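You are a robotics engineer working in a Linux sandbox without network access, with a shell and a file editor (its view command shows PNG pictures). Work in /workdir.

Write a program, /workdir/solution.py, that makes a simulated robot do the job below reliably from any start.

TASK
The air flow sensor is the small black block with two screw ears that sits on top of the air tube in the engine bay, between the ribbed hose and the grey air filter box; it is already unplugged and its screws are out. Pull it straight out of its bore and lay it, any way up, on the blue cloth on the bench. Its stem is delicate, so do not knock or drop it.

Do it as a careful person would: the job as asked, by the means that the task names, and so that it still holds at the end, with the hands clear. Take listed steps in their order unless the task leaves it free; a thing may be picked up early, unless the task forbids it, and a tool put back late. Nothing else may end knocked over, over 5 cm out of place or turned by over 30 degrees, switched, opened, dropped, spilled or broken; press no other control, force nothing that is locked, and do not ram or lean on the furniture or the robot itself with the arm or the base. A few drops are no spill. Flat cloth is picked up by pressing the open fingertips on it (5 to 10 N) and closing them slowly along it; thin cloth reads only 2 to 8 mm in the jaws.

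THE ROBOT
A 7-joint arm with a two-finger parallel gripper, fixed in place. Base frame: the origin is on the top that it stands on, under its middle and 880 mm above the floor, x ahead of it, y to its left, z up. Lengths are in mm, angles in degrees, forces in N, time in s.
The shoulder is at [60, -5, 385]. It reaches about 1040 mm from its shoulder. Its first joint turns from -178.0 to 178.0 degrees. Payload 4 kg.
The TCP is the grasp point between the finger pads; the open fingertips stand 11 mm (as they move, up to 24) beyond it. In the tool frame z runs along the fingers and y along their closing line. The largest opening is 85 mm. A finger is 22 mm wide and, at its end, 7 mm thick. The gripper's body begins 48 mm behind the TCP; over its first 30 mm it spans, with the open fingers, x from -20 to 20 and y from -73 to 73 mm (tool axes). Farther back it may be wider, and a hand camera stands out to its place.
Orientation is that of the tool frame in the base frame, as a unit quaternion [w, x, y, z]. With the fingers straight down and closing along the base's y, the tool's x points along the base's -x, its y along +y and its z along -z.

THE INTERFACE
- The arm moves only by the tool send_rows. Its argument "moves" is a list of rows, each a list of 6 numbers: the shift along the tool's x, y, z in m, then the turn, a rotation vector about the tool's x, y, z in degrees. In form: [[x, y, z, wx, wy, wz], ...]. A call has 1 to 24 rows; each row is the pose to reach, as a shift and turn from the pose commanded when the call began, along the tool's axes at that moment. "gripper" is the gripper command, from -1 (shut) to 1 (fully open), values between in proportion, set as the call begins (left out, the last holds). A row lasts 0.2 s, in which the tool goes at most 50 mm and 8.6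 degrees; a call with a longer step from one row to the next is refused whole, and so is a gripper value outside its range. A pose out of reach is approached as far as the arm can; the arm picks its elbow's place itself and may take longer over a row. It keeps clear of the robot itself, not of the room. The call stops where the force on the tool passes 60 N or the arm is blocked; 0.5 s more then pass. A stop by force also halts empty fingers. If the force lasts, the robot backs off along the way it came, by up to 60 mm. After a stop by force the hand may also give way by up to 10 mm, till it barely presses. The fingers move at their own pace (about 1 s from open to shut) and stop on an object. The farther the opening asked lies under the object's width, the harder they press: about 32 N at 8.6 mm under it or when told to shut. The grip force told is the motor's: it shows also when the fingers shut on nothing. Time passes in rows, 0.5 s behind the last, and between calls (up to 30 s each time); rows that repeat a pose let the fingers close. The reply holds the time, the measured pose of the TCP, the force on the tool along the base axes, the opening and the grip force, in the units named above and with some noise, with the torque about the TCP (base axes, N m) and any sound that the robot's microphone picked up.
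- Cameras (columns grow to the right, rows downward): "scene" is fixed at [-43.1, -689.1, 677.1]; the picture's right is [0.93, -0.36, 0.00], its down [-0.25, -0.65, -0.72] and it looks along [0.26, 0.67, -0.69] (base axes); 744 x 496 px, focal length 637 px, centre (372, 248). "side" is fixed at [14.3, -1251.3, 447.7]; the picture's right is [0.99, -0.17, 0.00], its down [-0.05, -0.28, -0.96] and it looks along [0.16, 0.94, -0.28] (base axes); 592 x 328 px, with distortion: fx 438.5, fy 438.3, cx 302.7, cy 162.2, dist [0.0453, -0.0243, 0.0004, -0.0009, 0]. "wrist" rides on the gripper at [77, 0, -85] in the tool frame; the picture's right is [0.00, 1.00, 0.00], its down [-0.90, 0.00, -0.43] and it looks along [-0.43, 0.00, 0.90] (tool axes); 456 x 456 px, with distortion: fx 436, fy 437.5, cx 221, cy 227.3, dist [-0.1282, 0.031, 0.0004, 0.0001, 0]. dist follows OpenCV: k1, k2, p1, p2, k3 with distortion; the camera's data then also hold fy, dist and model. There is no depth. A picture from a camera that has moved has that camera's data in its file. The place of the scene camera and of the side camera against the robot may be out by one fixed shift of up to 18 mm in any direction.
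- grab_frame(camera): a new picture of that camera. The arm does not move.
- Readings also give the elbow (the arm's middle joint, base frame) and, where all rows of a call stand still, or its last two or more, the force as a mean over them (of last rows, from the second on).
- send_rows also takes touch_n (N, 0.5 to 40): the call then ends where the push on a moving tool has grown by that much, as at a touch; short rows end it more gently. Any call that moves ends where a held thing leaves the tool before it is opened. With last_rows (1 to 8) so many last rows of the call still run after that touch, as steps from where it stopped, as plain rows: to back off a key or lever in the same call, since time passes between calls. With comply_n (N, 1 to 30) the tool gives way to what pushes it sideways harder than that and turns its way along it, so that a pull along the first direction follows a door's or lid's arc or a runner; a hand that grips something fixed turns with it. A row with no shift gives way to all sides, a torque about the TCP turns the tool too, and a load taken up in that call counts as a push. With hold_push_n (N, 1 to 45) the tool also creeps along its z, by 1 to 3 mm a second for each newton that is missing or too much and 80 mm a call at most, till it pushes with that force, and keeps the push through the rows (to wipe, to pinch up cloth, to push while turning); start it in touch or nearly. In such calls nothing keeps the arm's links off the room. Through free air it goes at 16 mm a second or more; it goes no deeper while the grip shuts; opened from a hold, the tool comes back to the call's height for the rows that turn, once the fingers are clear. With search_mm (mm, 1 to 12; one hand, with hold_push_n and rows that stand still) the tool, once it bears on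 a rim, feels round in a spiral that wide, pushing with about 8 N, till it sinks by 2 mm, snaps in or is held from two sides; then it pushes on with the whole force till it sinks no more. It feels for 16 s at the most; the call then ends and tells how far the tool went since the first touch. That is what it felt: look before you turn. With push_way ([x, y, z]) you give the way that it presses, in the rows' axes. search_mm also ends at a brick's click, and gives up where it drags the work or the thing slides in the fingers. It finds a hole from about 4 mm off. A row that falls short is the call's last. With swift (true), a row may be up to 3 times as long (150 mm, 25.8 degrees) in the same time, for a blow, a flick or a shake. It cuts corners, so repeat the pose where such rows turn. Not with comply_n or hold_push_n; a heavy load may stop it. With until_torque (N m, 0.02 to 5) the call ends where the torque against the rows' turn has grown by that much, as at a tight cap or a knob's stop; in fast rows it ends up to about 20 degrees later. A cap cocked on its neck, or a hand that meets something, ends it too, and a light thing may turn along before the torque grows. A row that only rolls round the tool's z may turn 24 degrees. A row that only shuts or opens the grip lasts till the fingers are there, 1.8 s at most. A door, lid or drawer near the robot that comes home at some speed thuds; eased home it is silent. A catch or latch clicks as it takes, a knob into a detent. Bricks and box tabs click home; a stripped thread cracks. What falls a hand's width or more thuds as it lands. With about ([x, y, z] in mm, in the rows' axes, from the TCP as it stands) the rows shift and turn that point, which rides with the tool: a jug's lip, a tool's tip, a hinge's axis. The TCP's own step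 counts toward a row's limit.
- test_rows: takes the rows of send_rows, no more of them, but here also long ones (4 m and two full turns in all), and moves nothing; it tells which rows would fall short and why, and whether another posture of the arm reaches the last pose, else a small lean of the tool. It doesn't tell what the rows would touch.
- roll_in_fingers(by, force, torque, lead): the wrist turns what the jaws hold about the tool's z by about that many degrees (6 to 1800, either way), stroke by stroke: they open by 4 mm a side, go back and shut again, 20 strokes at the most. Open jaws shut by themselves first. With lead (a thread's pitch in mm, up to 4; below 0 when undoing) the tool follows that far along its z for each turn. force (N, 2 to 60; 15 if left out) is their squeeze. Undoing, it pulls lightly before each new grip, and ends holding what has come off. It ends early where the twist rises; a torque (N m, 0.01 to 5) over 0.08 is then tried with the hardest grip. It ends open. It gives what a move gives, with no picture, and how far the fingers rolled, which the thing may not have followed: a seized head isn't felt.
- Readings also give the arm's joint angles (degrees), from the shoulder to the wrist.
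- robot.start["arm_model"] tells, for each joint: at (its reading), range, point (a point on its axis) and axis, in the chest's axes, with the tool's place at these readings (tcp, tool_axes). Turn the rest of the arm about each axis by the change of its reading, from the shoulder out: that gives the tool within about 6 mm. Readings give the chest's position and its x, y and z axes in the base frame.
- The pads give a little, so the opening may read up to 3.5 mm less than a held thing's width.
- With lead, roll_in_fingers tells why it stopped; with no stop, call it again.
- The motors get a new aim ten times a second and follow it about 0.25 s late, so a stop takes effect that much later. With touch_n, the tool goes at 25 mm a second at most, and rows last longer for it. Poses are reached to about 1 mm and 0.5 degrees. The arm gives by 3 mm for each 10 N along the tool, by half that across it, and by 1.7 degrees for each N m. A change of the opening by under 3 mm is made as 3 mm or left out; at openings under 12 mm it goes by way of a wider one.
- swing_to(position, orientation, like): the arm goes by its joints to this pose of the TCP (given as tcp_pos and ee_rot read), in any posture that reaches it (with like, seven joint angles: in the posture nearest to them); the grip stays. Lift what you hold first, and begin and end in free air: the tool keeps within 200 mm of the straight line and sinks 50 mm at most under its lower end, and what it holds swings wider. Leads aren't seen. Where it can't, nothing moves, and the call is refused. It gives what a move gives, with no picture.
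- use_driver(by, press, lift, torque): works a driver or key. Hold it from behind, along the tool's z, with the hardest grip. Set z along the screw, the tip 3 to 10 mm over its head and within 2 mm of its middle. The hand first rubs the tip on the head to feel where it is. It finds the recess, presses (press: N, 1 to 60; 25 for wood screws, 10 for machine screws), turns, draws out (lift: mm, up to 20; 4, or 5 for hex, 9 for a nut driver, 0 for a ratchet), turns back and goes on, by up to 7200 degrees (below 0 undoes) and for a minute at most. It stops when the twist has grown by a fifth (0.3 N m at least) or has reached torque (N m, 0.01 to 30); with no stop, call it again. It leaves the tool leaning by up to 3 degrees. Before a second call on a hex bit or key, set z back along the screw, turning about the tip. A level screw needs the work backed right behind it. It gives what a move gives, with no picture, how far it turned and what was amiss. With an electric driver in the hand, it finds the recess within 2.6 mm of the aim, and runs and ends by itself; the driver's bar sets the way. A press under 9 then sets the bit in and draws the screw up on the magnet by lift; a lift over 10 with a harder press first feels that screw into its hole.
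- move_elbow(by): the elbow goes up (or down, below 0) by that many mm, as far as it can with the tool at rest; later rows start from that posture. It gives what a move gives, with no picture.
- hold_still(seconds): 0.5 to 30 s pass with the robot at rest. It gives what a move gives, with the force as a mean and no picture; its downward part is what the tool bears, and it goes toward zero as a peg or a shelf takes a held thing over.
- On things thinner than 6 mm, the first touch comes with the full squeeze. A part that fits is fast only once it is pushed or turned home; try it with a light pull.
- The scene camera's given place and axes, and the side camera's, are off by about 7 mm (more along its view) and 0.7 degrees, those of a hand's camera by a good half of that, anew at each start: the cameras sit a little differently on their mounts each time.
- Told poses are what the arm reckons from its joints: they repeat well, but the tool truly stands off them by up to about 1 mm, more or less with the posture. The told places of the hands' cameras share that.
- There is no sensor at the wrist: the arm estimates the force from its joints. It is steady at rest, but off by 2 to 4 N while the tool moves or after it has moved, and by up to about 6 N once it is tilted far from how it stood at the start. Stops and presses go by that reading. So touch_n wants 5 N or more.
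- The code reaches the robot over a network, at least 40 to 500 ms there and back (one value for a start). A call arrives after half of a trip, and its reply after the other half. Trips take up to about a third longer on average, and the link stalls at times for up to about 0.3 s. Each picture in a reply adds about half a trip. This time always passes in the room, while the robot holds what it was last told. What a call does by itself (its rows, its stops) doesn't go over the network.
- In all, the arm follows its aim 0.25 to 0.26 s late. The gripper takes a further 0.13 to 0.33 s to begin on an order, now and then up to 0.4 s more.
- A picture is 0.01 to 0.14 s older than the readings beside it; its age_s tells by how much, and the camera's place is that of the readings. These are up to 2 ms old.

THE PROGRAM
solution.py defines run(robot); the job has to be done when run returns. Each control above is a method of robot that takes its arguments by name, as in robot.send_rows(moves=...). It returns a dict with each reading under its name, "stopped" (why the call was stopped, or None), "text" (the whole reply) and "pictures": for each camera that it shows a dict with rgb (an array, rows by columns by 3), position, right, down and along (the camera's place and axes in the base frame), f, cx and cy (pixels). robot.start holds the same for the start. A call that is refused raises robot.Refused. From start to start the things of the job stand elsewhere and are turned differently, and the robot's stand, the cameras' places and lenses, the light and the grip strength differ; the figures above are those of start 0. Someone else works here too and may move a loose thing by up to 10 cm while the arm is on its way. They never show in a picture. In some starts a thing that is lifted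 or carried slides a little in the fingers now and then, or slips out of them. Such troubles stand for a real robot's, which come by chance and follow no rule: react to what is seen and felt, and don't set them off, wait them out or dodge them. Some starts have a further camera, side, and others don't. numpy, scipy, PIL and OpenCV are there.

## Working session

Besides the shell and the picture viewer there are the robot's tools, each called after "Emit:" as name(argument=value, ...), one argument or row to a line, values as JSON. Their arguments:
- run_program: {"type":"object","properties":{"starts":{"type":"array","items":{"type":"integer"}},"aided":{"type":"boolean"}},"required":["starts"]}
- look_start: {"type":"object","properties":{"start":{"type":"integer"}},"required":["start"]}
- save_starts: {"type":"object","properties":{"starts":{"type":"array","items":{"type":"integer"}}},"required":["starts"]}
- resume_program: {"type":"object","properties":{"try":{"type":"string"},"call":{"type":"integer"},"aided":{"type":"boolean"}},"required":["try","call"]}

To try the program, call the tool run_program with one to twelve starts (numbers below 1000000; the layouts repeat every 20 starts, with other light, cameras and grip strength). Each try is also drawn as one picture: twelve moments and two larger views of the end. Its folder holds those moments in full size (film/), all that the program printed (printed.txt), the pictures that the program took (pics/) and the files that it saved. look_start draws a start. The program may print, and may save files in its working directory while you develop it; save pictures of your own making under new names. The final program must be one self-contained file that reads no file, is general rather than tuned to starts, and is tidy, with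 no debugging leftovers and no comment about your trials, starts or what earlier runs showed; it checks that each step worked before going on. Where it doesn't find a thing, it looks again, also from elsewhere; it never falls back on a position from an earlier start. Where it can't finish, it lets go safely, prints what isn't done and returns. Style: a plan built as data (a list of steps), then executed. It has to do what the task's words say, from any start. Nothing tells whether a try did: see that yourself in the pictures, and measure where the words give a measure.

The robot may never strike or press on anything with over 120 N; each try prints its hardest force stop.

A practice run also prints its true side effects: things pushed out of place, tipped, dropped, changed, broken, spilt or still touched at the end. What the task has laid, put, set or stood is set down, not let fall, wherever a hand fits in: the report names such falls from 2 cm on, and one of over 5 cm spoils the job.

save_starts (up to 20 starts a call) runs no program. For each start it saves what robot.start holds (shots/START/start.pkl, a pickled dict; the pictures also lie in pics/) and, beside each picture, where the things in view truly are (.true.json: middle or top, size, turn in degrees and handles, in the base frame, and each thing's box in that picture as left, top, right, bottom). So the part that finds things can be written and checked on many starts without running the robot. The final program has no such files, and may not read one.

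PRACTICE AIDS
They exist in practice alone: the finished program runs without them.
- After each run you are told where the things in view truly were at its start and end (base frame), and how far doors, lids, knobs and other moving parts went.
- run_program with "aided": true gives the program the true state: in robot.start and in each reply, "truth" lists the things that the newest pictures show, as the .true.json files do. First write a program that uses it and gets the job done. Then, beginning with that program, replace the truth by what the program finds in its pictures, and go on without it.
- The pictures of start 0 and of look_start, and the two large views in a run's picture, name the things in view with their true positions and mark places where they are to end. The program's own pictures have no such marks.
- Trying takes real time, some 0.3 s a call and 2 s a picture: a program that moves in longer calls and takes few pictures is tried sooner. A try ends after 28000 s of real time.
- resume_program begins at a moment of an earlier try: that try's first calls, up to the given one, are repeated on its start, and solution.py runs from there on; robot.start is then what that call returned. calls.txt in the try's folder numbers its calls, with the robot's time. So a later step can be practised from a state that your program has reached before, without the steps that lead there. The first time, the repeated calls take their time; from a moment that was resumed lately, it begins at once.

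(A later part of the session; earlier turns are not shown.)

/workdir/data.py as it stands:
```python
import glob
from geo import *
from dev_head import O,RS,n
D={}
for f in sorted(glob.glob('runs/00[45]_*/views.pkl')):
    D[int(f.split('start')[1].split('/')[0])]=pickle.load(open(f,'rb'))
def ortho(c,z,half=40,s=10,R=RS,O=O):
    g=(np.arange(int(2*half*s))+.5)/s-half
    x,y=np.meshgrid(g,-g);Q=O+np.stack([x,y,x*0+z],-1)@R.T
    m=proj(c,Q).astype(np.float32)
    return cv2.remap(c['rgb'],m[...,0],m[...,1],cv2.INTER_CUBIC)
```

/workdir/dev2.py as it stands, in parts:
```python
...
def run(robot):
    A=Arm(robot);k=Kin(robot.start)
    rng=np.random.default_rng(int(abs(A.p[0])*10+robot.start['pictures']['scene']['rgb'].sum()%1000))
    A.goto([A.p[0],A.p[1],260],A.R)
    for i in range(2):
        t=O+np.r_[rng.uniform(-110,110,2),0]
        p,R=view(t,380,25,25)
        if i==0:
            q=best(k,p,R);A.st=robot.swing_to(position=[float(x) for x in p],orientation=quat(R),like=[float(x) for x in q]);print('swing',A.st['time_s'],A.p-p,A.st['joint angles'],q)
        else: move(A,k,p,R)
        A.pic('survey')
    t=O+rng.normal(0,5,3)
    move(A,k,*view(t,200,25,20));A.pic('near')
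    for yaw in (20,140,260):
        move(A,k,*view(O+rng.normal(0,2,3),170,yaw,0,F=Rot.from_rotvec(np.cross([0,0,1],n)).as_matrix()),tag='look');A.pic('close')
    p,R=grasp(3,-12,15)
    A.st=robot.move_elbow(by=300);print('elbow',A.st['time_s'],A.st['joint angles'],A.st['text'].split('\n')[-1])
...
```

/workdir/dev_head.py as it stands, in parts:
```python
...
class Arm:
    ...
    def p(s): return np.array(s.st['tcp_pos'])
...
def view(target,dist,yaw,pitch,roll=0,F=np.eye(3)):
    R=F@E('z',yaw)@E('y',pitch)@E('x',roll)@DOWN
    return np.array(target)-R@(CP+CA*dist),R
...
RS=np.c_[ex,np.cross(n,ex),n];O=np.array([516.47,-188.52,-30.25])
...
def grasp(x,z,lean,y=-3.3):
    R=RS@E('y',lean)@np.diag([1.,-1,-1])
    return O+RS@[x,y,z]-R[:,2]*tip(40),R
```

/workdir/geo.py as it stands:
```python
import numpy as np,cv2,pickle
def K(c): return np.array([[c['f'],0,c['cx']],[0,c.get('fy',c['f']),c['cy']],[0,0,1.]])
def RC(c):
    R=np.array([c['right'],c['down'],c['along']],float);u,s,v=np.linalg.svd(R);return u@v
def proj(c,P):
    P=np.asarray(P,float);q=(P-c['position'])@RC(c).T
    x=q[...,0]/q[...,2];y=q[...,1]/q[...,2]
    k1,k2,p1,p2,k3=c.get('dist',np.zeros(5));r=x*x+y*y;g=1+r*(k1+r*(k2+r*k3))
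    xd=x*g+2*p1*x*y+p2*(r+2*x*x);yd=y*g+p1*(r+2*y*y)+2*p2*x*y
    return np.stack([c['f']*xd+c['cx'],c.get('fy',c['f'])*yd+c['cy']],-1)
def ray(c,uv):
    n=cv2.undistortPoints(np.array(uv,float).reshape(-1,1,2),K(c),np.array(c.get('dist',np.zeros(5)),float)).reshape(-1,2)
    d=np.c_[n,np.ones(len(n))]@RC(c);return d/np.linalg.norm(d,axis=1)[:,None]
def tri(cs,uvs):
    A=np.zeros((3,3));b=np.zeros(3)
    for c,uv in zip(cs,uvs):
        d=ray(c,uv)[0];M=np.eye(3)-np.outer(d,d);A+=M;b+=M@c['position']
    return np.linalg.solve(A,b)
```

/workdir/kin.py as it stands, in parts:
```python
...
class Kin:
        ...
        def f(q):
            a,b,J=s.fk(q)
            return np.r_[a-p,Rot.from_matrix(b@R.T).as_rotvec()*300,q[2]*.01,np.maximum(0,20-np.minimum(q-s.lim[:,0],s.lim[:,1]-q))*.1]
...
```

View /workdir/pics/v.png

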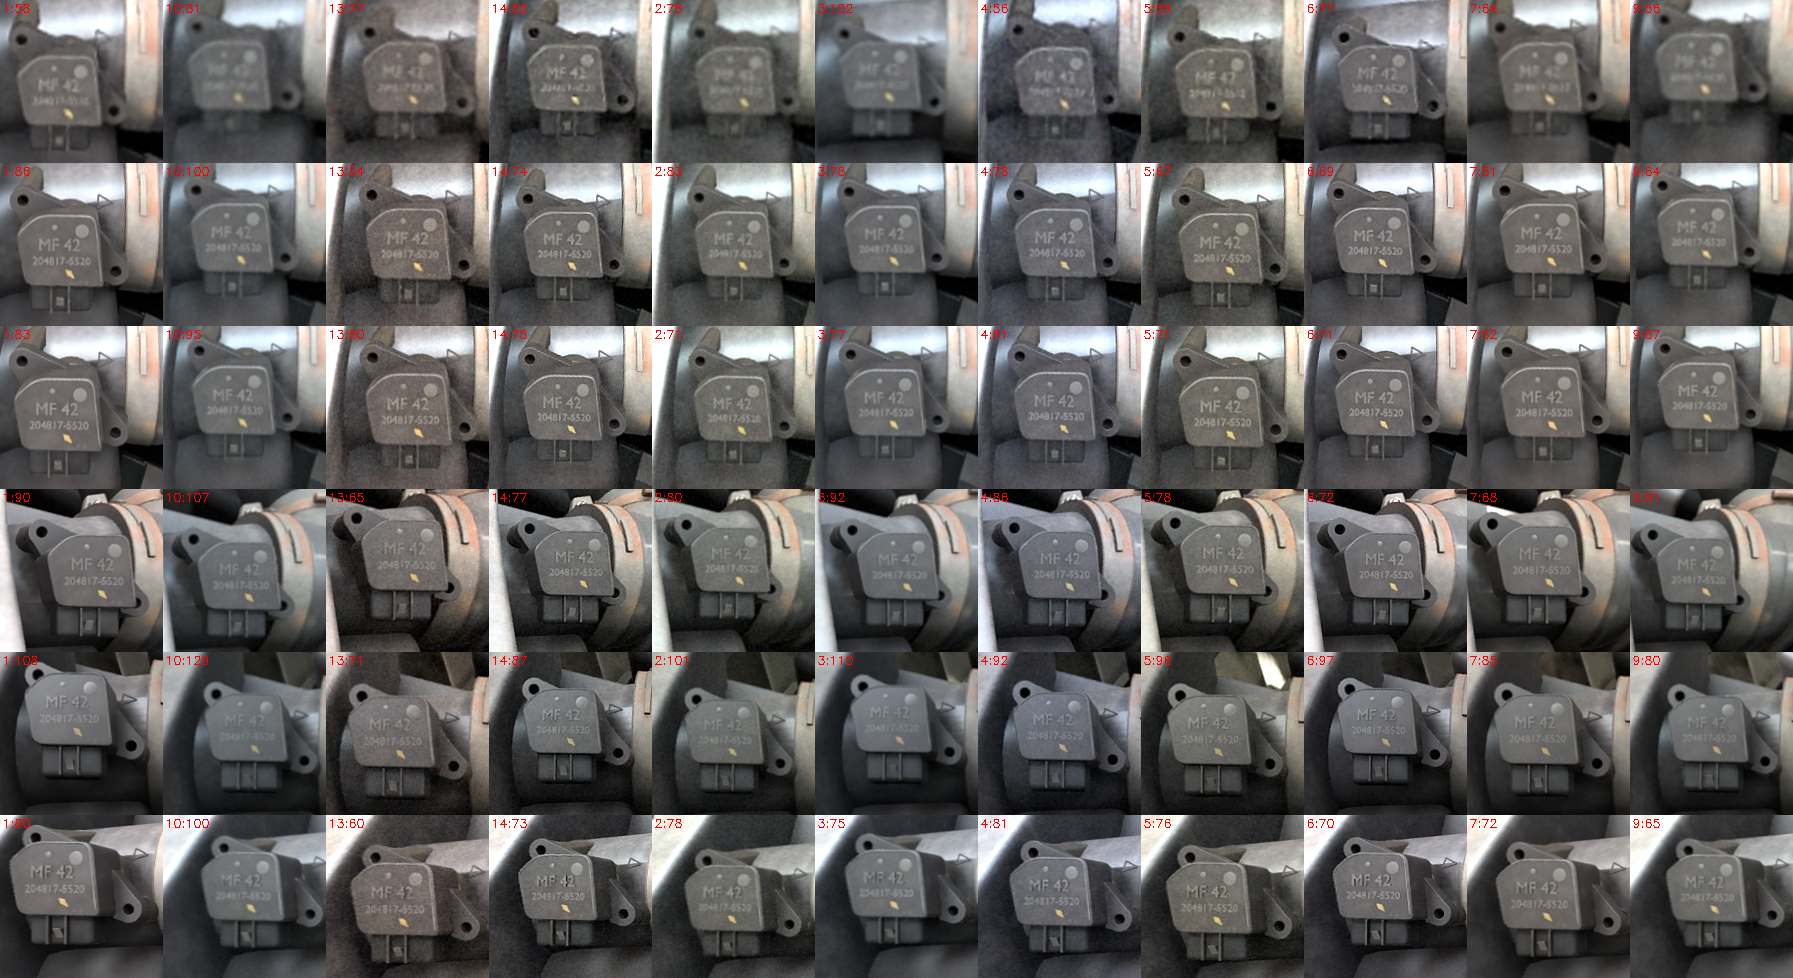

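```bash
mkdir -p /workdir/parts; cd /workdir; cat > parts/vision.py <<'E'
import cv2
import numpy as np
from scipy.optimize import least_squares
from scipy.spatial.transform import Rotation

UP = np.array([0.0, 0.0, 1.0])

# The sensor in its own frame: origin on the labelled top, x along the lettering,
# y away from the socket, z out of the bore.
TOP_OUTLINE = [(-20.5, 8), (-13, 15.3), (-8, 16.6), (8.5, 16.2), (11, 13.8),
               (14, -12.3), (-14.5, -11.8), (-17.2, -9.7)]
TOP_DISCS = [((5.4, 9.8), 2.7), ((-5.5, 11.3), 1.1)]
TOP_LETTERS = [("MF 42", (-11.9, 6.3), (4.6, 1.7)), ("204817-5520", (-14.3, -0.7), (8.7, -4.0))]
PAINT_OUTLINE = [(-1.2, -5.6), (1.2, -6.2), (2.3, -9.5), (-0.8, -7.8)]
PAINT = np.array([0.45, -7.4, 0.0])
EAR_HOLES = np.array([[-19.8, 19.7, -9.6], [19.5, -10.1, -9.6]])
HOLE_RADIUS = 2.15
TOP_MARKS = np.array([PAINT, [5.4, 9.8, 0], [-5.5, 11.3, 0], [-11, 1, 0], [6, -2, 0]])


def unit(v):
    return np.asarray(v, float) / np.linalg.norm(v)


def turn(axis, degrees):
    return Rotation.from_euler(axis, degrees, degrees=True).as_matrix()


def spin(rotvec):
    return Rotation.from_rotvec(rotvec, degrees=True).as_matrix()


def rotvec(R):
    return Rotation.from_matrix(R).as_rotvec(degrees=True)


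def angle_between(a, b):
    return np.degrees(np.arccos(np.clip(unit(a) @ unit(b), -1, 1)))


class Pose:
    """A place p and axes R (as columns)."""

    def __init__(self, p, R):
        self.p, self.R = np.asarray(p, float), np.asarray(R, float)

    def __matmul__(self, other):
        return Pose(self.p + self.R @ other.p, self.R @ other.R)

    def inverse(self):
        return Pose(-self.R.T @ self.p, self.R.T)

    def points(self, local):
        return np.asarray(local, float) @ self.R.T + self.p

    def shifted(self, by):
        return Pose(self.p + by, self.R)

    def nudged(self, x):
        """Shifted by x[:3] and turned by the rotation vector x[3:], in its own axes."""
        return self @ Pose(x[:3], spin(x[3:]))


class View:
    """A picture with its camera; `mount` corrects the camera's told pose."""

    def __init__(self, picture, mount=np.zeros(6)):
        self.rgb = picture["rgb"]
        axes = np.array([picture["right"], picture["down"], picture["along"]], float).T
        self.told = Pose(picture["position"], Rotation.from_matrix(axes).as_matrix())
        self.pose = self.told.nudged(mount)
        self.f = np.array([picture["f"], picture.get("fy", picture["f"])], float)
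        self.centre = np.array([picture["cx"], picture["cy"]], float)
        self.dist = np.array(picture.get("dist", np.zeros(5)), float)

    def project(self, points, pose=None):
        pose = pose or self.pose
        q = (points - pose.p) @ pose.R
        depth = np.maximum(q[..., 2], 1.0)
        x, y = np.clip(q[..., 0] / depth, -1.2, 1.2), np.clip(q[..., 1] / depth, -1.2, 1.2)
        k1, k2, p1, p2, k3 = self.dist
        r = x * x + y * y
        gain = 1 + r * (k1 + r * (k2 + r * k3))
        bent = [x * gain + 2 * p1 * x * y + p2 * (r + 2 * x * x),
                y * gain + 2 * p2 * x * y + p1 * (r + 2 * y * y)]
        return np.stack(bent, -1) * self.f + self.centre

    def ray(self, pixel):
        bent = ((np.asarray(pixel, float) - self.centre) / self.f).reshape(1, 1, 2)
        return self.pose.R @ unit([*cv2.undistortPoints(bent, np.eye(3), self.dist).ravel(), 1])

    def log_colour(self):
        return np.log(self.rgb.astype(np.float32) + 12)


def blur(image, sigma):
    return cv2.GaussianBlur(image, (0, 0), sigma)


def sample(image, pixels):
    """Bilinear values of a one-channel image at (column, row) places."""
    limit = np.array(image.shape[::-1]) - 1.001
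    pixels = np.clip(pixels, 0, limit)
    whole = pixels.astype(int)
    u, v = whole[..., 0], whole[..., 1]
    a, b = pixels[..., 0] - u, pixels[..., 1] - v
    return ((image[v, u] * (1 - a) + image[v, u + 1] * a) * (1 - b)
            + (image[v + 1, u] * (1 - a) + image[v + 1, u + 1] * a) * b)


def peaks(image, spacing, count, floor):
    """The strongest local maxima as (column, row)."""
    top = cv2.dilate(image, np.ones((spacing, spacing), np.uint8))
    rows, columns = np.nonzero((image == top) & (image > floor))
    order = np.argsort(-image[rows, columns])[:count]
    return np.c_[columns, rows][order].astype(float)


class SensorPattern:
    """The marks on the sensor's top and its ear holes, as patches of expected brightness."""
    SCALE, HALF = 10, 25

    def __init__(self, softness):
        size = 2 * self.HALF * self.SCALE
        self.top = np.zeros((size, size), np.float32)
        cv2.fillPoly(self.top, [self.pixels(TOP_OUTLINE)], 1)
        marks = np.zeros_like(self.top)
        for centre, radius in TOP_DISCS:
            cv2.circle(marks, self.pixels(centre).tolist(), round(radius * self.SCALE), 1, -1)
        for text, first, last in TOP_LETTERS:
            ink = np.zeros((100, 700), np.uint8)
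            cv2.putText(ink, text, (10, 80), cv2.FONT_HERSHEY_SIMPLEX, 2, 255, 6)
            x, y, w, h = cv2.boundingRect(ink)
            (left, upper), (right, lower) = self.pixels([first, last])
            marks[upper:lower, left:right] = cv2.resize(ink[y:y + h, x:x + w], (right - left, lower - upper)) / 300
        cv2.fillPoly(marks, [self.pixels(PAINT_OUTLINE)], 2)
        marks = blur(marks, softness * self.SCALE)

        step = 1.2 * softness
        line = np.arange(-self.HALF + 1, self.HALF - 1, step)
        grid = np.stack(np.meshgrid(line, line, [0.0]), -1).reshape(-1, 3)
        inset = cv2.distanceTransform(self.top.astype(np.uint8), cv2.DIST_L2, 5) / self.SCALE
        face = grid[sample(inset, self.pixels(grid[:, :2])) > 1.5 + softness]
        self.patches = [(face, sample(marks, self.pixels(face[:, :2])))]
        radius = np.linalg.norm(grid, axis=1)
        near = radius < 4.2
        self.patches += [(hole + grid[near], np.tanh((radius[near] - HOLE_RADIUS) / (1.3 * softness)))
                         for hole in EAR_HOLES]

    def pixels(self, xy):
        return np.round((np.asarray(xy) * [1, -1] + self.HALF) * self.SCALE).astype(np.int32)

    def holes_in_sight(self, eye):
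        """Which ear holes the head doesn't hide from an eye given in the sensor's frame."""
        level = EAR_HOLES + (eye - EAR_HOLES) * (-EAR_HOLES[:, 2:] / (eye[2] - EAR_HOLES[:, 2:]))
        outline = np.float32(TOP_OUTLINE)
        return [cv2.pointPolygonTest(outline, xy.tolist(), True) < -3 for xy in level[:, :2]]


def standardise(values, points):
    """Values of a patch without their mean and slope, scaled to unit length."""
    plane = np.linalg.qr(np.c_[np.ones(len(points)), points[:, :2]])[0]
    values = values - (values @ plane) @ plane.T
    return values / (np.linalg.norm(values, axis=-1, keepdims=True) + 1e-6)


def paint_spots(view, count):
    """Small yellow spots that may be the dab of paint on the sensor's top."""
    colour = view.log_colour()
    yellow = colour[..., :2].mean(2) - colour[..., 2] + 0.3 * colour[..., 1]
    return peaks(blur(yellow, 1.5) - blur(yellow, 5), 9, count, 0.025)


def fit_pattern(view, pose, slack):
    """Refines the sensor's pose on one picture; slack is how far (mm, degrees) each of its six numbers may be off.
    Returns the likeness (1 is perfect), the pose and the model points that were seen."""
    pixel_mm = np.linalg.norm(pose.p - view.pose.p) / view.f[0]
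    grey = view.log_colour().mean(2)
    start, x = pose.shifted(pose.R @ PAINT), np.zeros(6)
    for pixels_soft in (2.2, 0.9):
        pattern = sensor_pattern(round(pixel_mm * np.hypot(pixels_soft, 0.8), 1))
        image = blur(grey, pixels_soft)
        eye = start.nudged(x).inverse().points(view.pose.p) + PAINT
        shown = [True] + pattern.holes_in_sight(eye)
        patches = [(points, standardise(values, points), weight)
                   for (points, values), weight, ok in zip(pattern.patches, (1, 0.5, 0.5), shown) if ok]

        def misfits(x):
            at = start.nudged(x)
            return [weight * (standardise(sample(image, view.project(at.points(points - PAINT))), points) - values)
                    for points, values, weight in patches]

        x = least_squares(lambda x: np.concatenate(misfits(x) + [0.08 * x / slack]), x,
                          x_scale=np.minimum(slack, 10), max_nfev=25, ftol=1e-4).x
    alike = [1 - misfit @ misfit / (2 * patch[2] ** 2) for misfit, patch in zip(misfits(x), patches)]
    holes = [hole for hole, match in zip(EAR_HOLES[shown[1:]], alike[1:]) if match > 0.75]
    pose = start.nudged(x)
    return alike, pose.shifted(-pose.R @ PAINT), np.array([*TOP_MARKS, *holes])


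from functools import lru_cache
sensor_pattern = lru_cache(None)(SensorPattern)


def search_sensor(view):
    """Tries the sensor's top, at any heading, slope and height, round each yellow spot of a picture from above."""
    slopes = [np.eye(3)] + [spin(turn("z", a) @ [20, 0, 0]) for a in range(0, 360, 60)]
    turns = np.array([slope @ turn("z", heading) for slope in slopes for heading in range(0, 360, 6)])
    pattern, image = sensor_pattern(1.7), blur(view.log_colour().mean(2), 1.7)
    offsets = [np.einsum("hij,nj->hni", turns, points - PAINT) for points, _ in pattern.patches]
    guesses = []
    for spot in paint_spots(view, 25):
        ray, best = view.ray(spot), (-np.inf, None)
        reach = (view.pose.p[2] - 0) / -ray[2]
        for distance in reach * 1.08 ** np.arange(-3, 6):
            paint = view.pose.p + distance * ray
            score = sum(weight * standardise(sample(image, view.project(paint + offset)), points) @ standardise(values, points)
                        for (points, values), offset, weight in zip(pattern.patches, offsets, (1, 0.25, 0.25)))
            if score.max() > best[0]:
                R = turns[score.argmax()]
                best = (score.max(), Pose(paint - R @ PAINT, R))
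        guesses.append(best)
    guesses.sort(key=lambda guess: -guess[0])
    return [(s,)+fit_pattern(view, pose, np.array([10, 10, 30, 20, 20, 10])) for s, pose in guesses[:4]]
E
cat > t1.py <<'E'
import sys,time;sys.path.insert(0,'parts')
from data import D,O,RS,n
from vision import *
np.set_printoptions(precision=2,suppress=True)
for s in D:
    for x in D[s][:2]:
        v=View(x['cam']);t=time.time();r=search_sensor(v)
        sp=paint_spots(v,200);rank=np.linalg.norm(sp-v.project(O+RS@PAINT),axis=1).argmin()
        print(s,'%.1fs'%(time.time()-t),rank,len(sp),'%.2f'%r[0][0],np.array(r[0][1]),(r[0][2].p-O).round(),rotvec(RS.T@r[0][2].R).round(),'|',['%.2f'%q[0] for q in r[1:2]],[np.array(q[1]) for q in r[1:3]])
E
python3 t1.py | sed 's/array//g'
```

```text
1 2.0s 14 200 1.28 [0.87 0.99 0.99] [ 7. -2. -1.] [-2.  1. -0.] | ['1.02'] [([0.63, 0.44]), ([0.57, 0.84, 0.82])]
1 1.9s 14 200 1.31 [0.87 0.99 0.99] [ 7. -3. -0.] [-1.  1. -1.] | ['0.95'] [([0.56, 0.82]), ([0.58, 0.85, 0.53])]
10 1.9s 17 200 1.28 [0.88 0.99 0.98] [  2.  -4. -10.] [-1.  2. -1.] | ['0.97'] [([0.55, 0.82]), ([0.58, 0.82])]
10 2.0s 26 200 0.91 [0.5  0.89] [132. -86.  42.] [ -10.   19. -116.] | ['0.90'] [([0.54, 0.74, 0.72]), ([0.58, 0.57, 0.89])]
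13 2.2s 24 200 1.23 [0.83 0.98 0.99] [-1.  2. -2.] [-1.  2. -1.] | ['0.96'] [([0.6 , 0.45, 0.74]), ([0.55, 0.84])]
13 2.0s 11 200 1.23 [0.82 0.98 0.99] [-0.  5.  1.] [-0.  1. -1.] | ['0.96'] [([0.58, 0.71]), ([0.57, 0.68, 0.64])]
14 2.0s 16 200 1.24 [0.81 0.99 0.98] [  0.  -1. -20.] [-1.  3. -1.] | ['0.98'] [([0.58, 0.71, 0.67]), ([0.6 , 0.73])]
14 1.9s 40 200 0.95 [0.54 0.56] [ 106. -186.   74.] [   9.  -27. -173.] | ['0.95'] [([0.54, 0.85, 0.8 ]), ([0.6, 0.6])]
2 2.0s 9 200 1.29 [0.86 0.99 0.98] [ -0.   4. -17.] [-1.  1. -1.] | ['0.93'] [([0.57, 0.81]), ([0.57, 0.73, 0.62])]
2 1.8s 16 200 1.29 [0.88 0.99 0.96] [  0.   4. -16.] [-0.  1. -1.] | ['1.00'] [([0.53, 0.89, 0.81]), ([0.58, 0.92])]
3 1.9s 31 200 0.95 [0.55 0.8  0.37] [155. -26. -40.] [  -3.   -1. -106.] | ['0.91'] [([0.5 , 0.79, 0.71]), ([0.5 , 0.75, 0.86])]
3 2.2s 21 200 1.31 [0.89 0.99 0.98] [ -0.  -4. -12.] [-1.  3. -0.] | ['0.91'] [([0.53, 0.54, 0.81]), ([0.55, 0.97, 0.81])]
4 1.8s 19 200 1.24 [0.85 0.98 0.98] [ 2.  3. -9.] [-1. -0. -0.] | ['1.01'] [([0.55, 0.81]), ([0.62, 0.52, 0.64])]
4 2.0s 21 200 1.30 [0.86 0.98 0.98] [ 1.  3. -7.] [-1.  2. -0.] | ['1.00'] [([0.59, 0.86]), ([0.62, 0.89])]
5 1.9s 21 200 1.25 [0.83 0.99 0.99] [ 1.  2. -5.] [-1.  2. -1.] | ['0.98'] [([0.59, 0.59]), ([0.5 , 0.79, 0.61])]
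5 1.8s 10 200 1.27 [0.85 0.99 0.98] [ 4.  1. -6.] [ 0.  2. -1.] | ['0.96'] [([0.49, 0.9 , 0.4 ]), ([0.48, 0.74, 0.69])]
6 1.7s 33 200 0.95 [0.56 0.98 0.87] [-108.    8. -121.] [-11.  58. 143.] | ['0.92'] [([0.49, 0.93, 0.7 ]), ([0.62, 0.65])]
6 1.7s 20 200 1.24 [0.85 0.98 0.99] [  2.   1. -16.] [ 0. -0. -1.] | ['0.97'] [([0.58, 0.73]), ([0.57, 0.81])]
7 1.9s 21 200 1.27 [0.87 0.98 0.99] [-0.  0. -4.] [-0.  1. -0.] | ['0.95'] [([0.56, 0.91, 0.55]), ([0.54, 0.77, 0.87])]
7 1.8s 14 200 1.30 [0.88 0.99 0.99] [-1. -3. -6.] [ 0.  2. -0.] | ['0.92'] [([0.58, 0.96, 0.86]), ([0.51, 0.56])]
9 1.9s 11 200 1.32 [0.9  0.98 0.98] [ -0.  -7. -14.] [-0.  2. -1.] | ['0.96'] [([0.52, 0.83, 0.78]), ([0.55, 0.8 ])]
9 2.0s 27 200 1.02 [0.52 0.78 0.69] [ 135. -107.   73.] [-11.  25.  -5.] | ['1.01'] [([0.58, 0.92]), ([0.59, 0.37])]
```

```bash
cd /workdir; python3 - <<'E'
s=open('parts/vision.py').read()
a=s.index('def paint_spots');b=s.index('def fit_pattern')
s=s[:a]+'''def paint_spots(view, distance, count):
    """Lone yellow spots that may be the dab of paint on the sensor's top, seen from about that far."""
    per_mm = view.f[0] / distance
    colour = view.log_colour()
    yellow = blur(colour[..., :2].mean(2) - colour[..., 2] + 0.3 * colour[..., 1], 0.9 * per_mm)
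    radius = round(4 * per_mm)
    ring = cv2.circle(np.zeros((2 * radius + 1,) * 2, np.uint8), (radius, radius), radius, 1)
    return peaks(yellow - cv2.dilate(yellow, ring), 2 * radius + 1, count, 0.02)


'''+s[b:]
s=s.replace("paint_spots(view, 25)","paint_spots(view, view.pose.p[2], 15)")
open('parts/vision.py','w').write(s)
E
cat > t2.py <<'E'
import sys,time;sys.path.insert(0,'parts')
from data import D,O,RS,n
from vision import *
np.set_printoptions(precision=2,suppress=True)
def adjust(obs,pose):
    def f(x):
        at=pose.nudged(x[:6]);r=[x[6:9]/5,x[9:12]/.5,x[12:]/.4]
        for (v,pts,uv),sh in zip(obs,x[12:].reshape(-1,3)):
            r.append((v.project(at.points(pts),v.told.shifted(sh).nudged(x[6:12]))-uv).ravel()/.3)
        return np.concatenate(r)
    s=least_squares(f,np.zeros(12+3*len(obs)),loss='soft_l1',f_scale=2)
    return pose.nudged(s.x[:6]),s.x[6:12],np.sqrt(np.mean(s.fun[6+3*len(obs):]**2))*.3
if __name__=='__main__':
  for s in D:
    obs=[];rk=[];al=[]
    for x in D[s][:7]:
        v=View(x['cam']);d=np.linalg.norm(v.pose.p-O)
        sp=paint_spots(v,d,200);e=np.linalg.norm(sp-v.project(O+RS@PAINT),axis=1);rank=[i for i in range(len(e)) if e[i]<8*436/d][0];rk.append(rank)
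        if x['tag']=='survey': continue
        p=v.pose.p+v.ray(sp[rank])*np.linalg.norm(O+RS@PAINT-v.pose.p)
        a,pose,pts=fit_pattern(v,Pose(p-RS@PAINT,RS),np.array([5,5,15,10,10,6]))
        obs.append((v,pts,v.project(pose.points(pts))));al.append('%.2f/%d'%(a[0],len(pts)-5))
    P,m,r=adjust(obs[:4],Pose(O,RS));P2,m2,r2=adjust(obs,Pose(O,RS))
    print(s,rk,*al,RS.T@(P.p-O),rotvec(RS.T@P.R),'%.2f'%r,'|',RS.T@(P2.p-O),rotvec(RS.T@P2.R),m2[:3].round(1))
E
python3 t2.py
```

```text
1 [0, 1, 0, 0, 0, 1, 0] 0.86/2 0.86/2 0.85/1 0.75/1 0.79/1 [-0.13  0.46  4.98] [-0.04 -0.25 -0.31] 0.11 | [-0.05  0.54 -0.31] [-0.15 -0.13 -0.34] [ 3.3 -5.4  5.3]
10 [1, 0, 0, 0, 1, 1, 0] 0.88/2 0.88/2 0.88/1 0.83/1 0.85/1 [ 1.31 -0.62 -1.86] [-0.3   0.01 -0.13] 0.14 | [ 1.32 -0.56 -2.04] [-0.47 -0.15 -0.23] [ 1.3 -0.5 -0.3]
13 [2, 0, 0, 0, 1, 0, 2] 0.85/2 0.85/2 0.81/1 0.81/1 0.82/1 [1.11 0.31 3.34] [-0.13  0.02 -0.42] 0.13 | [1.16 0.41 0.08] [-0.06 -0.05 -0.51] [-4.7 -1.7  3.8]
14 [0, 1, 0, 0, 1, 0, 0] 0.86/2 0.84/2 0.83/1 0.76/1 0.74/1 [ 1.68  1.15 -5.07] [-0.17 -0.1  -0.34] 0.15 | [ 1.7   1.26 -1.85] [ 0.02 -0.13 -0.56] [-0.1 -4.1 -9.7]
2 [0, 1, 1, 0, 1, 0, 0] 0.86/2 0.87/2 0.83/1 0.83/1 0.86/1 [ 1.53  0.06 -8.42] [-0.02 -0.25 -0.71] 0.10 | [ 1.46 -0.   -1.89] [-0.17 -0.24 -0.69] [-3.  -2.5 -9.5]
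3 [2, 1, 0, 0, 0, 2, 0] 0.88/2 0.88/2 0.87/1 0.82/1 0.83/1 [ 1.12  1.73 -3.66] [ 0.06 -0.01 -0.25] 0.12 | [ 1.13  1.78 -2.7 ] [ 0.05  0.08 -0.4 ] [ 0.1 -3.3 -4.3]
4 [1, 0, 1, 0, 1, 1, 0] 0.85/2 0.85/2 0.85/1 0.82/1 0.83/1 [ 2.07  0.22 -2.57] [-0.04 -0.07 -0.39] 0.12 | [ 2.05  0.23 -0.99] [-0.15 -0.12 -0.43] [-0.6 -2.1 -2.5]
5 [1, 0, 0, 0, 0, 0, 0] 0.86/2 0.85/2 0.83/1 0.80/1 0.79/1 [ 1.46 -0.42 -0.6 ] [-0.21  0.2  -0.39] 0.14 | [ 1.49 -0.36 -1.15] [-0.26  0.24 -0.48] [-3.9 -3.   1.3]
6 [2, 2, 0, 0, 0, 1, 0] 0.86/2 0.85/2 0.84/1 0.74/1 0.80/1 [ 0.49  1.28 -7.17] [ 0.05 -0.02 -0.52] 0.10 | [ 0.45  1.27 -1.93] [-0.07 -0.06 -0.63] [ 0.7 -3.4 -6.2]
7 [1, 1, 0, 0, 0, 0, 0] 0.86/2 0.86/2 0.85/1 0.82/1 0.82/1 [-0.3   0.88  0.08] [-0.13 -0.06 -0.21] 0.11 | [-0.27  0.87 -1.44] [-0.22 -0.04 -0.23] [-3.8 -0.6  2.8]
9 [1, 1, 0, 0, 1, 1, 0] 0.87/2 0.87/2 0.87/1 0.82/1 0.86/1 [-1.02  0.6  -5.11] [-0.26  0.35 -0.56] 0.14 | [-1.05  0.55 -1.17] [-0.35  0.32 -0.63] [ 0.2  1.2 -5.3]
```

Emit:
save_starts(
  starts=[120,121,122,123,124,125,126,127,128,129,130,131,132,133,134,135,136,137,138,139],
)

```text
shots/120: start.pkl, pics/000_scene.true.json, pics/000_wrist.true.json, pics/000_side.true.json
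shots/121: start.pkl, pics/000_scene.true.json, pics/000_wrist.true.json, pics/000_side.true.json
shots/122: start.pkl, pics/000_scene.true.json, pics/000_wrist.true.json, pics/000_side.true.json
shots/123: start.pkl, pics/000_scene.true.json, pics/000_wrist.true.json, pics/000_side.true.json
shots/124: start.pkl, pics/000_scene.true.json, pics/000_wrist.true.json, pics/000_side.true.json
shots/125: start.pkl, pics/000_scene.true.json, pics/000_wrist.true.json, pics/000_side.true.json
shots/126: start.pkl, pics/000_scene.true.json, pics/000_wrist.true.json, pics/000_side.true.json
shots/127: start.pkl, pics/000_scene.true.json, pics/000_wrist.true.json, pics/000_side.true.json
shots/128: start.pkl, pics/000_scene.true.json, pics/000_wrist.true.json, pics/000_side.true.json
shots/129: start.pkl, pics/000_scene.true.json, pics/000_wrist.true.json, pics/000_side.true.json
shots/130: start.pkl, pics/000_scene.true.json, pics/000_wrist.true.json, pics/000_side.true.json
shots/131: start.pkl, pics/000_scene.true.json, pics/000_wrist.true.json, pics/000_side.true.json
shots/132: start.pkl, pics/000_scene.true.json, pics/000_wrist.true.json, pics/000_side.true.json
shots/133: start.pkl, pics/000_scene.true.json, pics/000_wrist.true.json, pics/000_side.true.json
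shots/134: start.pkl, pics/000_scene.true.json, pics/000_wrist.true.json, pics/000_side.true.json
shots/135: start.pkl, pics/000_scene.true.json, pics/000_wrist.true.json, pics/000_side.true.json
shots/136: start.pkl, pics/000_scene.true.json, pics/000_wrist.true.json, pics/000_side.true.json
shots/137: start.pkl, pics/000_scene.true.json, pics/000_wrist.true.json, pics/000_side.true.json
shots/138: start.pkl, pics/000_scene.true.json, pics/000_wrist.true.json, pics/000_side.true.json
shots/139: start.pkl, pics/000_scene.true.json, pics/000_wrist.true.json, pics/000_side.true.json
```

Emit:
save_starts(
  starts=[7340,7341,7342,7343,7344,7345,7346,7347,7348,7349,7350,7351,7352,7353,7354,7355,7356,7357,7358,7359],
)

```text
shots/7340: start.pkl, pics/000_scene.true.json, pics/000_wrist.true.json, pics/000_side.true.json
shots/7341: start.pkl, pics/000_scene.true.json, pics/000_wrist.true.json, pics/000_side.true.json
shots/7342: start.pkl, pics/000_scene.true.json, pics/000_wrist.true.json, pics/000_side.true.json
shots/7343: start.pkl, pics/000_scene.true.json, pics/000_wrist.true.json, pics/000_side.true.json
shots/7344: start.pkl, pics/000_scene.true.json, pics/000_wrist.true.json, pics/000_side.true.json
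shots/7345: start.pkl, pics/000_scene.true.json, pics/000_wrist.true.json, pics/000_side.true.json
shots/7346: start.pkl, pics/000_scene.true.json, pics/000_wrist.true.json, pics/000_side.true.json
shots/7347: start.pkl, pics/000_scene.true.json, pics/000_wrist.true.json, pics/000_side.true.json
shots/7348: start.pkl, pics/000_scene.true.json, pics/000_wrist.true.json, pics/000_side.true.json
shots/7349: start.pkl, pics/000_scene.true.json, pics/000_wrist.true.json, pics/000_side.true.json
shots/7350: start.pkl, pics/000_scene.true.json, pics/000_wrist.true.json, pics/000_side.true.json
shots/7351: start.pkl, pics/000_scene.true.json, pics/000_wrist.true.json, pics/000_side.true.json
shots/7352: start.pkl, pics/000_scene.true.json, pics/000_wrist.true.json, pics/000_side.true.json
shots/7353: start.pkl, pics/000_scene.true.json, pics/000_wrist.true.json, pics/000_side.true.json
shots/7354: start.pkl, pics/000_scene.true.json, pics/000_wrist.true.json, pics/000_side.true.json
shots/7355: start.pkl, pics/000_scene.true.json, pics/000_wrist.true.json, pics/000_side.true.json
shots/7356: start.pkl, pics/000_scene.true.json, pics/000_wrist.true.json, pics/000_side.true.json
shots/7357: start.pkl, pics/000_scene.true.json, pics/000_wrist.true.json, pics/000_side.true.json
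shots/7358: start.pkl, pics/000_scene.true.json, pics/000_wrist.true.json, pics/000_side.true.json
shots/7359: start.pkl, pics/000_scene.true.json, pics/000_wrist.true.json, pics/000_side.true.json
```

```bash
cd /workdir; for s in 1; do grep -h "^grip" runs/004_start$s/printed.txt | head -1 | cut -c1-70; done; for s in 10 13 14 2 3 4 5 6 7 9; do grep -h "^in \|^grip" runs/005_start$s/printed.txt | head -2 | cut -c1-62 | tr '\n' ' '; echo; done
cat > parts/cues.py <<'E'


class Ground:
    """A level grid of places, on which pictures are laid out flat."""

    def __init__(self, centre, half, cell):
        line = np.arange(-half, half + cell / 2, cell)
        self.cell = cell
        self.points = np.asarray(centre, float) + np.stack(np.meshgrid(line, line, [0.0]), -1)[:, :, 0]

    def flatten(self, view, image):
        """The image on the grid, and which cells the picture covers."""
        pixels = view.project(self.points).astype(np.float32)
        covered = np.all((pixels > 1) & (pixels < np.array(image.shape[1::-1]) - 2), -1)
        covered &= (self.points - view.pose.p) @ view.pose.R[:, 2] > 50
        return cv2.remap(image, pixels, None, cv2.INTER_LINEAR, borderMode=cv2.BORDER_REPLICATE), covered

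    def at(self, cell):
        return self.points[int(cell[1]), int(cell[0])]


def ribbed_places(view, count):
    """Where a fixed camera shows a row of dark ribs within the arm's reach, the clearest first."""
    ground = Ground([0, 0, 0], 900, 2.0)
    grey, covered = ground.flatten(view, view.log_colour().mean(2))
    detail = blur(grey, 0.6) - blur(grey, 3)
    detail /= np.sqrt(blur(detail ** 2, 3) + 0.03 ** 2)
    x, y = ground.points[..., 0], ground.points[..., 1]
    ribs = np.zeros_like(grey)
    for heading in np.radians(np.arange(0, 180, 12)):
        for pitch in (9.5, 11, 12.7):
            phase = (2 * np.pi / pitch * (x * np.cos(heading) + y * np.sin(heading))).astype(np.float32)
            ribs = np.maximum(ribs, np.hypot(blur(detail * np.cos(phase), 8), blur(detail * np.sin(phase), 8)))
    ribs *= covered & (np.hypot(x, y) > 300) & (np.hypot(x, y) < 850) & (blur(grey, 8) < np.log(140))
    return [(ground.at(cell),ribs[int(cell[1]),int(cell[0])]) for cell in peaks(ribs, 101, count, 0.1)]
E
cat > t3.py <<'E'
import sys,time,glob,pickle
exec(open('parts/vision.py').read()+open('parts/cues.py').read())
np.set_printoptions(precision=0,suppress=True)
for s in sorted(int(x.split('/')[1]) for x in glob.glob('shots/*')):
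    st=pickle.load(open(f'shots/{s}/start.pkl','rb'));t=time.time()
    r=ribbed_places(View(st['pictures']['scene']),3)
    print(s,*['%d,%d:%.2f'%(p[0],p[1],q) for p,q in r],end=' | ' if s%3 else '\n')
print(time.time()-t)
E
python3 t3.py
```

```text
grip 31.4 [ 517.3 -178.   -21.1] F [3.1, 2.3, -0.3] T [-0.05, 0.15, -0
in 30.9 [ 517.1 -178.7  -20.9] F [0.2, -3.2, 2.1] T [0.66, -0. grip 33.1 [ 517.5 -178.1  -20.8] F [1.9, -2.7, 2.5] T [0.82, - 
in 31.1 [ 516.8 -178.7  -22. ] F [-0.9, 1.7, 1.0] T [-0.18, -0 grip 33.0 [ 517.7 -178.4  -21.5] F [-0.2, 2.1, 0.8] T [-0.33,  
in 29.4 [ 516.4 -178.4  -21.3] F [0.0, -0.3, 0.5] T [0.03, -0. grip 31.5 [ 517.1 -178.6  -21.7] F [1.5, 0.9, 0.8] T [-0.28, - 
in 30.5 [ 516.1 -178.1  -21.3] F [1.2, 0.4, 0.6] T [0.0, 0.19, grip 32.4 [ 517.2 -177.9  -20.9] F [2.7, 0.5, 0.6] T [-0.06, 0 
in 41.2 [ 516.4 -178.6  -21.2] F [-1.7, -0.6, 1.4] T [0.1, -0. grip 43.1 [ 516.9 -178.5  -21.3] F [0.5, -0.2, 1.7] T [0.13, - 
in 27.6 [ 517.3 -178.8  -21.4] F [-0.4, -1.5, -0.5] T [0.25, - grip 29.4 [ 517.5 -178.3  -21.4] F [0.1, -1.3, -0.6] T [0.27,  
in 29.0 [ 516.6 -178.8  -22.1] F [1.4, -0.5, 0.3] T [0.35, 0.1 grip 30.9 [ 517.5 -178.5  -21.6] F [1.5, 0.4, 0.1] T [0.02, 0. 
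in 27.6 [ 516.6 -178.8  -20.5] F [-0.1, 2.4, 2.4] T [-0.16, -0 grip 29.4 [ 517.3 -177.9  -20.5] F [2.4, 2.4, 2.1] T [0.03, 0. 
in 48.0 [ 516.4 -178.8  -21.5] F [2.4, 0.0, 0.8] T [0.14, 0.26 grip 50.9 [ 517.3 -178.4  -21.2] F [4.0, -0.1, 0.3] T [0.09, 0 
in 25.7 [ 517.3 -178.3  -21.8] F [-0.4, 1.8, 1.4] T [-0.12, 0. grip 27.4 [ 517.7 -178.   -21.5] F [0.6, 2.9, 1.7] T [-0.15, 0 
0 422,-106:0.50 580,376:0.38 804,216:0.34
1 386,-90:0.50 596,-18:0.35 656,-166:0.34 | 2 424,-112:0.39 790,266:0.37 662,-66:0.34 | 3 370,-170:0.48 756,64:0.39 538,-56:0.33
4 384,-120:0.52 786,292:0.41 842,-50:0.34 | 5 348,-114:0.50 762,376:0.41 760,182:0.37 | 6 434,-102:0.50 808,192:0.37 814,-38:0.34
7 426,-114:0.53 838,-38:0.35 824,130:0.29 | 8 364,-146:0.47 734,-248:0.34 552,-92:0.32 | 9 388,-114:0.53 772,126:0.33 700,-222:0.32
10 380,-88:0.56 720,-42:0.40 692,-224:0.36 | 11 396,-96:0.53 764,-32:0.34 92,-742:0.34 | 12 -538,360:0.45 328,-32:0.38 328,382:0.36
13 386,-100:0.55 668,-180:0.39 348,292:0.32 | 14 472,-126:0.39 394,-390:0.32 324,484:0.31 | 15 388,-102:0.52 782,274:0.44 570,-34:0.33
16 376,-126:0.52 732,-212:0.37 374,-564:0.34 | 17 410,-120:0.48 784,174:0.38 556,-16:0.33 | 18 374,-132:0.50 780,176:0.37 662,-186:0.33
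19 448,-136:0.41 438,-330:0.29 626,-84:0.29 | 120 484,-114:0.42 346,-554:0.35 642,-60:0.31
121 402,-96:0.52 744,-218:0.35 786,-26:0.33 | 122 426,-112:0.45 798,292:0.36 606,-56:0.32 | 123 402,-120:0.47 754,108:0.38 588,-52:0.38
124 514,-126:0.37 -728,-310:0.33 -496,602:0.31 | 125 400,-102:0.47 646,-172:0.35 754,136:0.33 | 126 396,-82:0.44 656,-148:0.31 788,-266:0.31
127 466,-92:0.43 606,74:0.31 332,404:0.29 | 128 450,-72:0.37 358,-762:0.32 142,-550:0.28 | 129 462,-74:0.40 334,-402:0.38 334,-160:0.33
130 420,-86:0.52 792,286:0.39 772,-28:0.34 | 131 390,-90:0.49 332,354:0.30 562,-54:0.29 | 132 410,-92:0.55 848,-46:0.36 702,-218:0.32
133 380,-74:0.57 740,-26:0.41 754,236:0.40 | 134 370,-120:0.51 596,-40:0.34 674,-308:0.33 | 135 422,-120:0.50 808,262:0.38 580,354:0.32
136 466,-148:0.38 450,-380:0.28 536,606:0.27 | 137 450,-120:0.43 418,-328:0.32 810,256:0.31 | 138 426,-126:0.44 794,278:0.36 668,-80:0.35
139 -474,-44:0.41 522,-126:0.36 -340,-536:0.35 | 7340 470,-110:0.40 356,440:0.32 548,344:0.26 | 7341 430,-116:0.45 -62,448:0.37 792,110:0.35
7342 334,-132:0.52 628,-186:0.36 774,-296:0.29 | 7343 394,-114:0.52 738,-194:0.33 532,-4:0.32 | 7344 470,-126:0.39 -280,-116:0.31 528,638:0.30
7345 380,-90:0.56 842,-42:0.37 656,-168:0.37 | 7346 394,-76:0.55 836,-26:0.38 662,-156:0.38 | 7347 400,-118:0.45 570,372:0.38 776,112:0.34
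7348 432,-114:0.44 -102,568:0.34 578,368:0.32 | 7349 424,-92:0.53 806,268:0.46 826,-50:0.35 | 7350 380,-122:0.50 754,-174:0.36 754,112:0.35
7351 342,-102:0.50 734,122:0.36 532,-46:0.31 | 7352 398,-122:0.46 774,-176:0.32 570,-82:0.28 | 7353 422,-98:0.50 390,-286:0.34 800,152:0.32
7354 446,-140:0.40 604,-90:0.31 416,-336:0.26 | 7355 464,-86:0.32 -4,-790:0.25 338,-342:0.24 | 7356 398,-112:0.49 766,164:0.38 762,376:0.32
7357 478,-128:0.35 360,338:0.35 270,562:0.34 | 7358 406,-104:0.49 770,174:0.34 786,-290:0.33 | 7359 378,-166:0.50 750,54:0.30 560,-108:0.29
1.3644344806671143
```

```bash
cd /workdir; cat > t4.py <<'E'
import sys,time,glob,pickle
exec(open('parts/vision.py').read()+open('parts/cues.py').read())
from data import D,O,RS,n
np.set_printoptions(precision=1,suppress=True)
from t2 import adjust
g=Ground([40,-260,1],250,4.)
tiles=[]
views=[View(pickle.load(open(f'shots/{s}/start.pkl','rb'))['pictures']['scene']) for s in sorted(int(x.split('/')[1]) for x in glob.glob('shots/*'))]
views+=[View(x['cam']) for s in D for x in D[s] if x['tag']=='end' and 'dist' in x['cam']]
for v in views[:70]:
    c=blur(v.log_colour(),1);im,cov=g.flatten(v,c);b=im[...,2]-im[...,0]
    t=cv2.applyColorMap(np.clip((b+.2)*255,0,255).astype(np.uint8),cv2.COLORMAP_JET);t[~cov]=0;tiles.append(t)
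cv2.imwrite('pics/v.png',np.vstack([np.hstack(tiles[i:i+14]) for i in range(0,70,14)]))
for s in D:
    obs=[]
    for x in D[s][2:7]:
        v=View(x['cam']);d=np.linalg.norm(v.pose.p-O)
        sp=paint_spots(v,d,200);e=np.linalg.norm(sp-v.project(O+RS@PAINT),axis=1);rank=[i for i in range(len(e)) if e[i]<8*436/d][0]
        p=v.pose.p+v.ray(sp[rank])*np.linalg.norm(O+RS@PAINT-v.pose.p)
        a,pose,pts=fit_pattern(v,Pose(p-RS@PAINT,RS),np.array([5,5,15,10,10,6]))
        obs.append((v,pts,v.project(pose.points(pts))))
    P,m,r=adjust(obs,Pose(O,RS))
    from dev_head import grasp
    hold=Pose(*grasp(3,-12,15)).inverse()@P
    out=[]
    for x in D[s]:
        if x['tag'] in('out','carry','low') and 'dist' in x['cam']:
            v=View(x['cam'],m);G=Pose(x['p'],x['R'])@hold
            a,pose,pts=fit_pattern(v,G,np.array([4,1,4,2,10,2]));e=G.inverse()@pose
            out.append('%s %s %s'%(np.round(np.array(a)*100).astype(int),e.p,rotvec(e.R)[1].round(1)))
    print(s,' | '.join(out))
E
python3 t4.py
```

```text
1 [21 94] [0.21 0.8  0.64] -1.1 | [69 86] [ 0.65 -0.21  0.18] 0.9 | [67 87] [ 1.1  -0.24  0.11] 0.4
10 [19 92] [ 0.06  1.26 -0.45] 0.3 | [68 87] [ 0.3   2.28 -0.96] 1.2 | [68 89] [ 0.47  2.07 -1.49] 0.6
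13 [33 89] [0.36 0.8  0.62] -0.3 | [66 89] [-0.22  1.76 -0.02] -0.5 | [65 85] [0.12 1.66 0.29] -0.2
14 [18 94] [-0.61  0.76  1.04] 0.4 | [67 86] [-0.03 -0.01  1.5 ] 0.2 | [68 86] [-0.74 -0.44  1.38] 0.3
2 [23 93] [-1.77  0.92 -0.87] 1.0 | [69 85] [-1.33  2.03 -0.55] 0.8 | [67 86] [-0.89  1.81 -0.74] 0.6
3 [21 93] [-0.    0.18  0.7 ] 0.4 | [69 91] [-0.89 -0.03  0.8 ] 0.8 | [69 90] [-0.62 -0.05  1.24] 0.6
4 [24 92] [-0.37  0.81 -0.23] 0.6 | [67 90] [-0.41  2.07 -0.69] 1.3 | [68 89] [-0.72  1.83 -0.01] 1.1
5 [19 91] [-0.28  0.68  0.74] -0.8 | [67 87] [-0.38  2.13 -0.5 ] -0.3 | [70 87] [ 0.02  2.2  -0.42] -0.6
6 [17 92] [-1.73  0.9  -1.34] 1.5 | [69 89] [-0.66 -0.49 -0.96] 1.3 | [70 90] [-0.7  -0.16 -0.98] 1.3
7 [28 93] [-0.46  0.76 -0.17] 0.3 | [66 86] [ 1.76 -0.42  0.08] 0.1 | [67 87] [ 1.75 -0.28  0.61] 0.2
9 [26 92] [-0.32  1.05  0.54] -0.3 | [66 89] [ 0.92 -0.47 -0.33] 0.8 | [68 89] [ 0.93 -0.68 -0.44] 0.8
```

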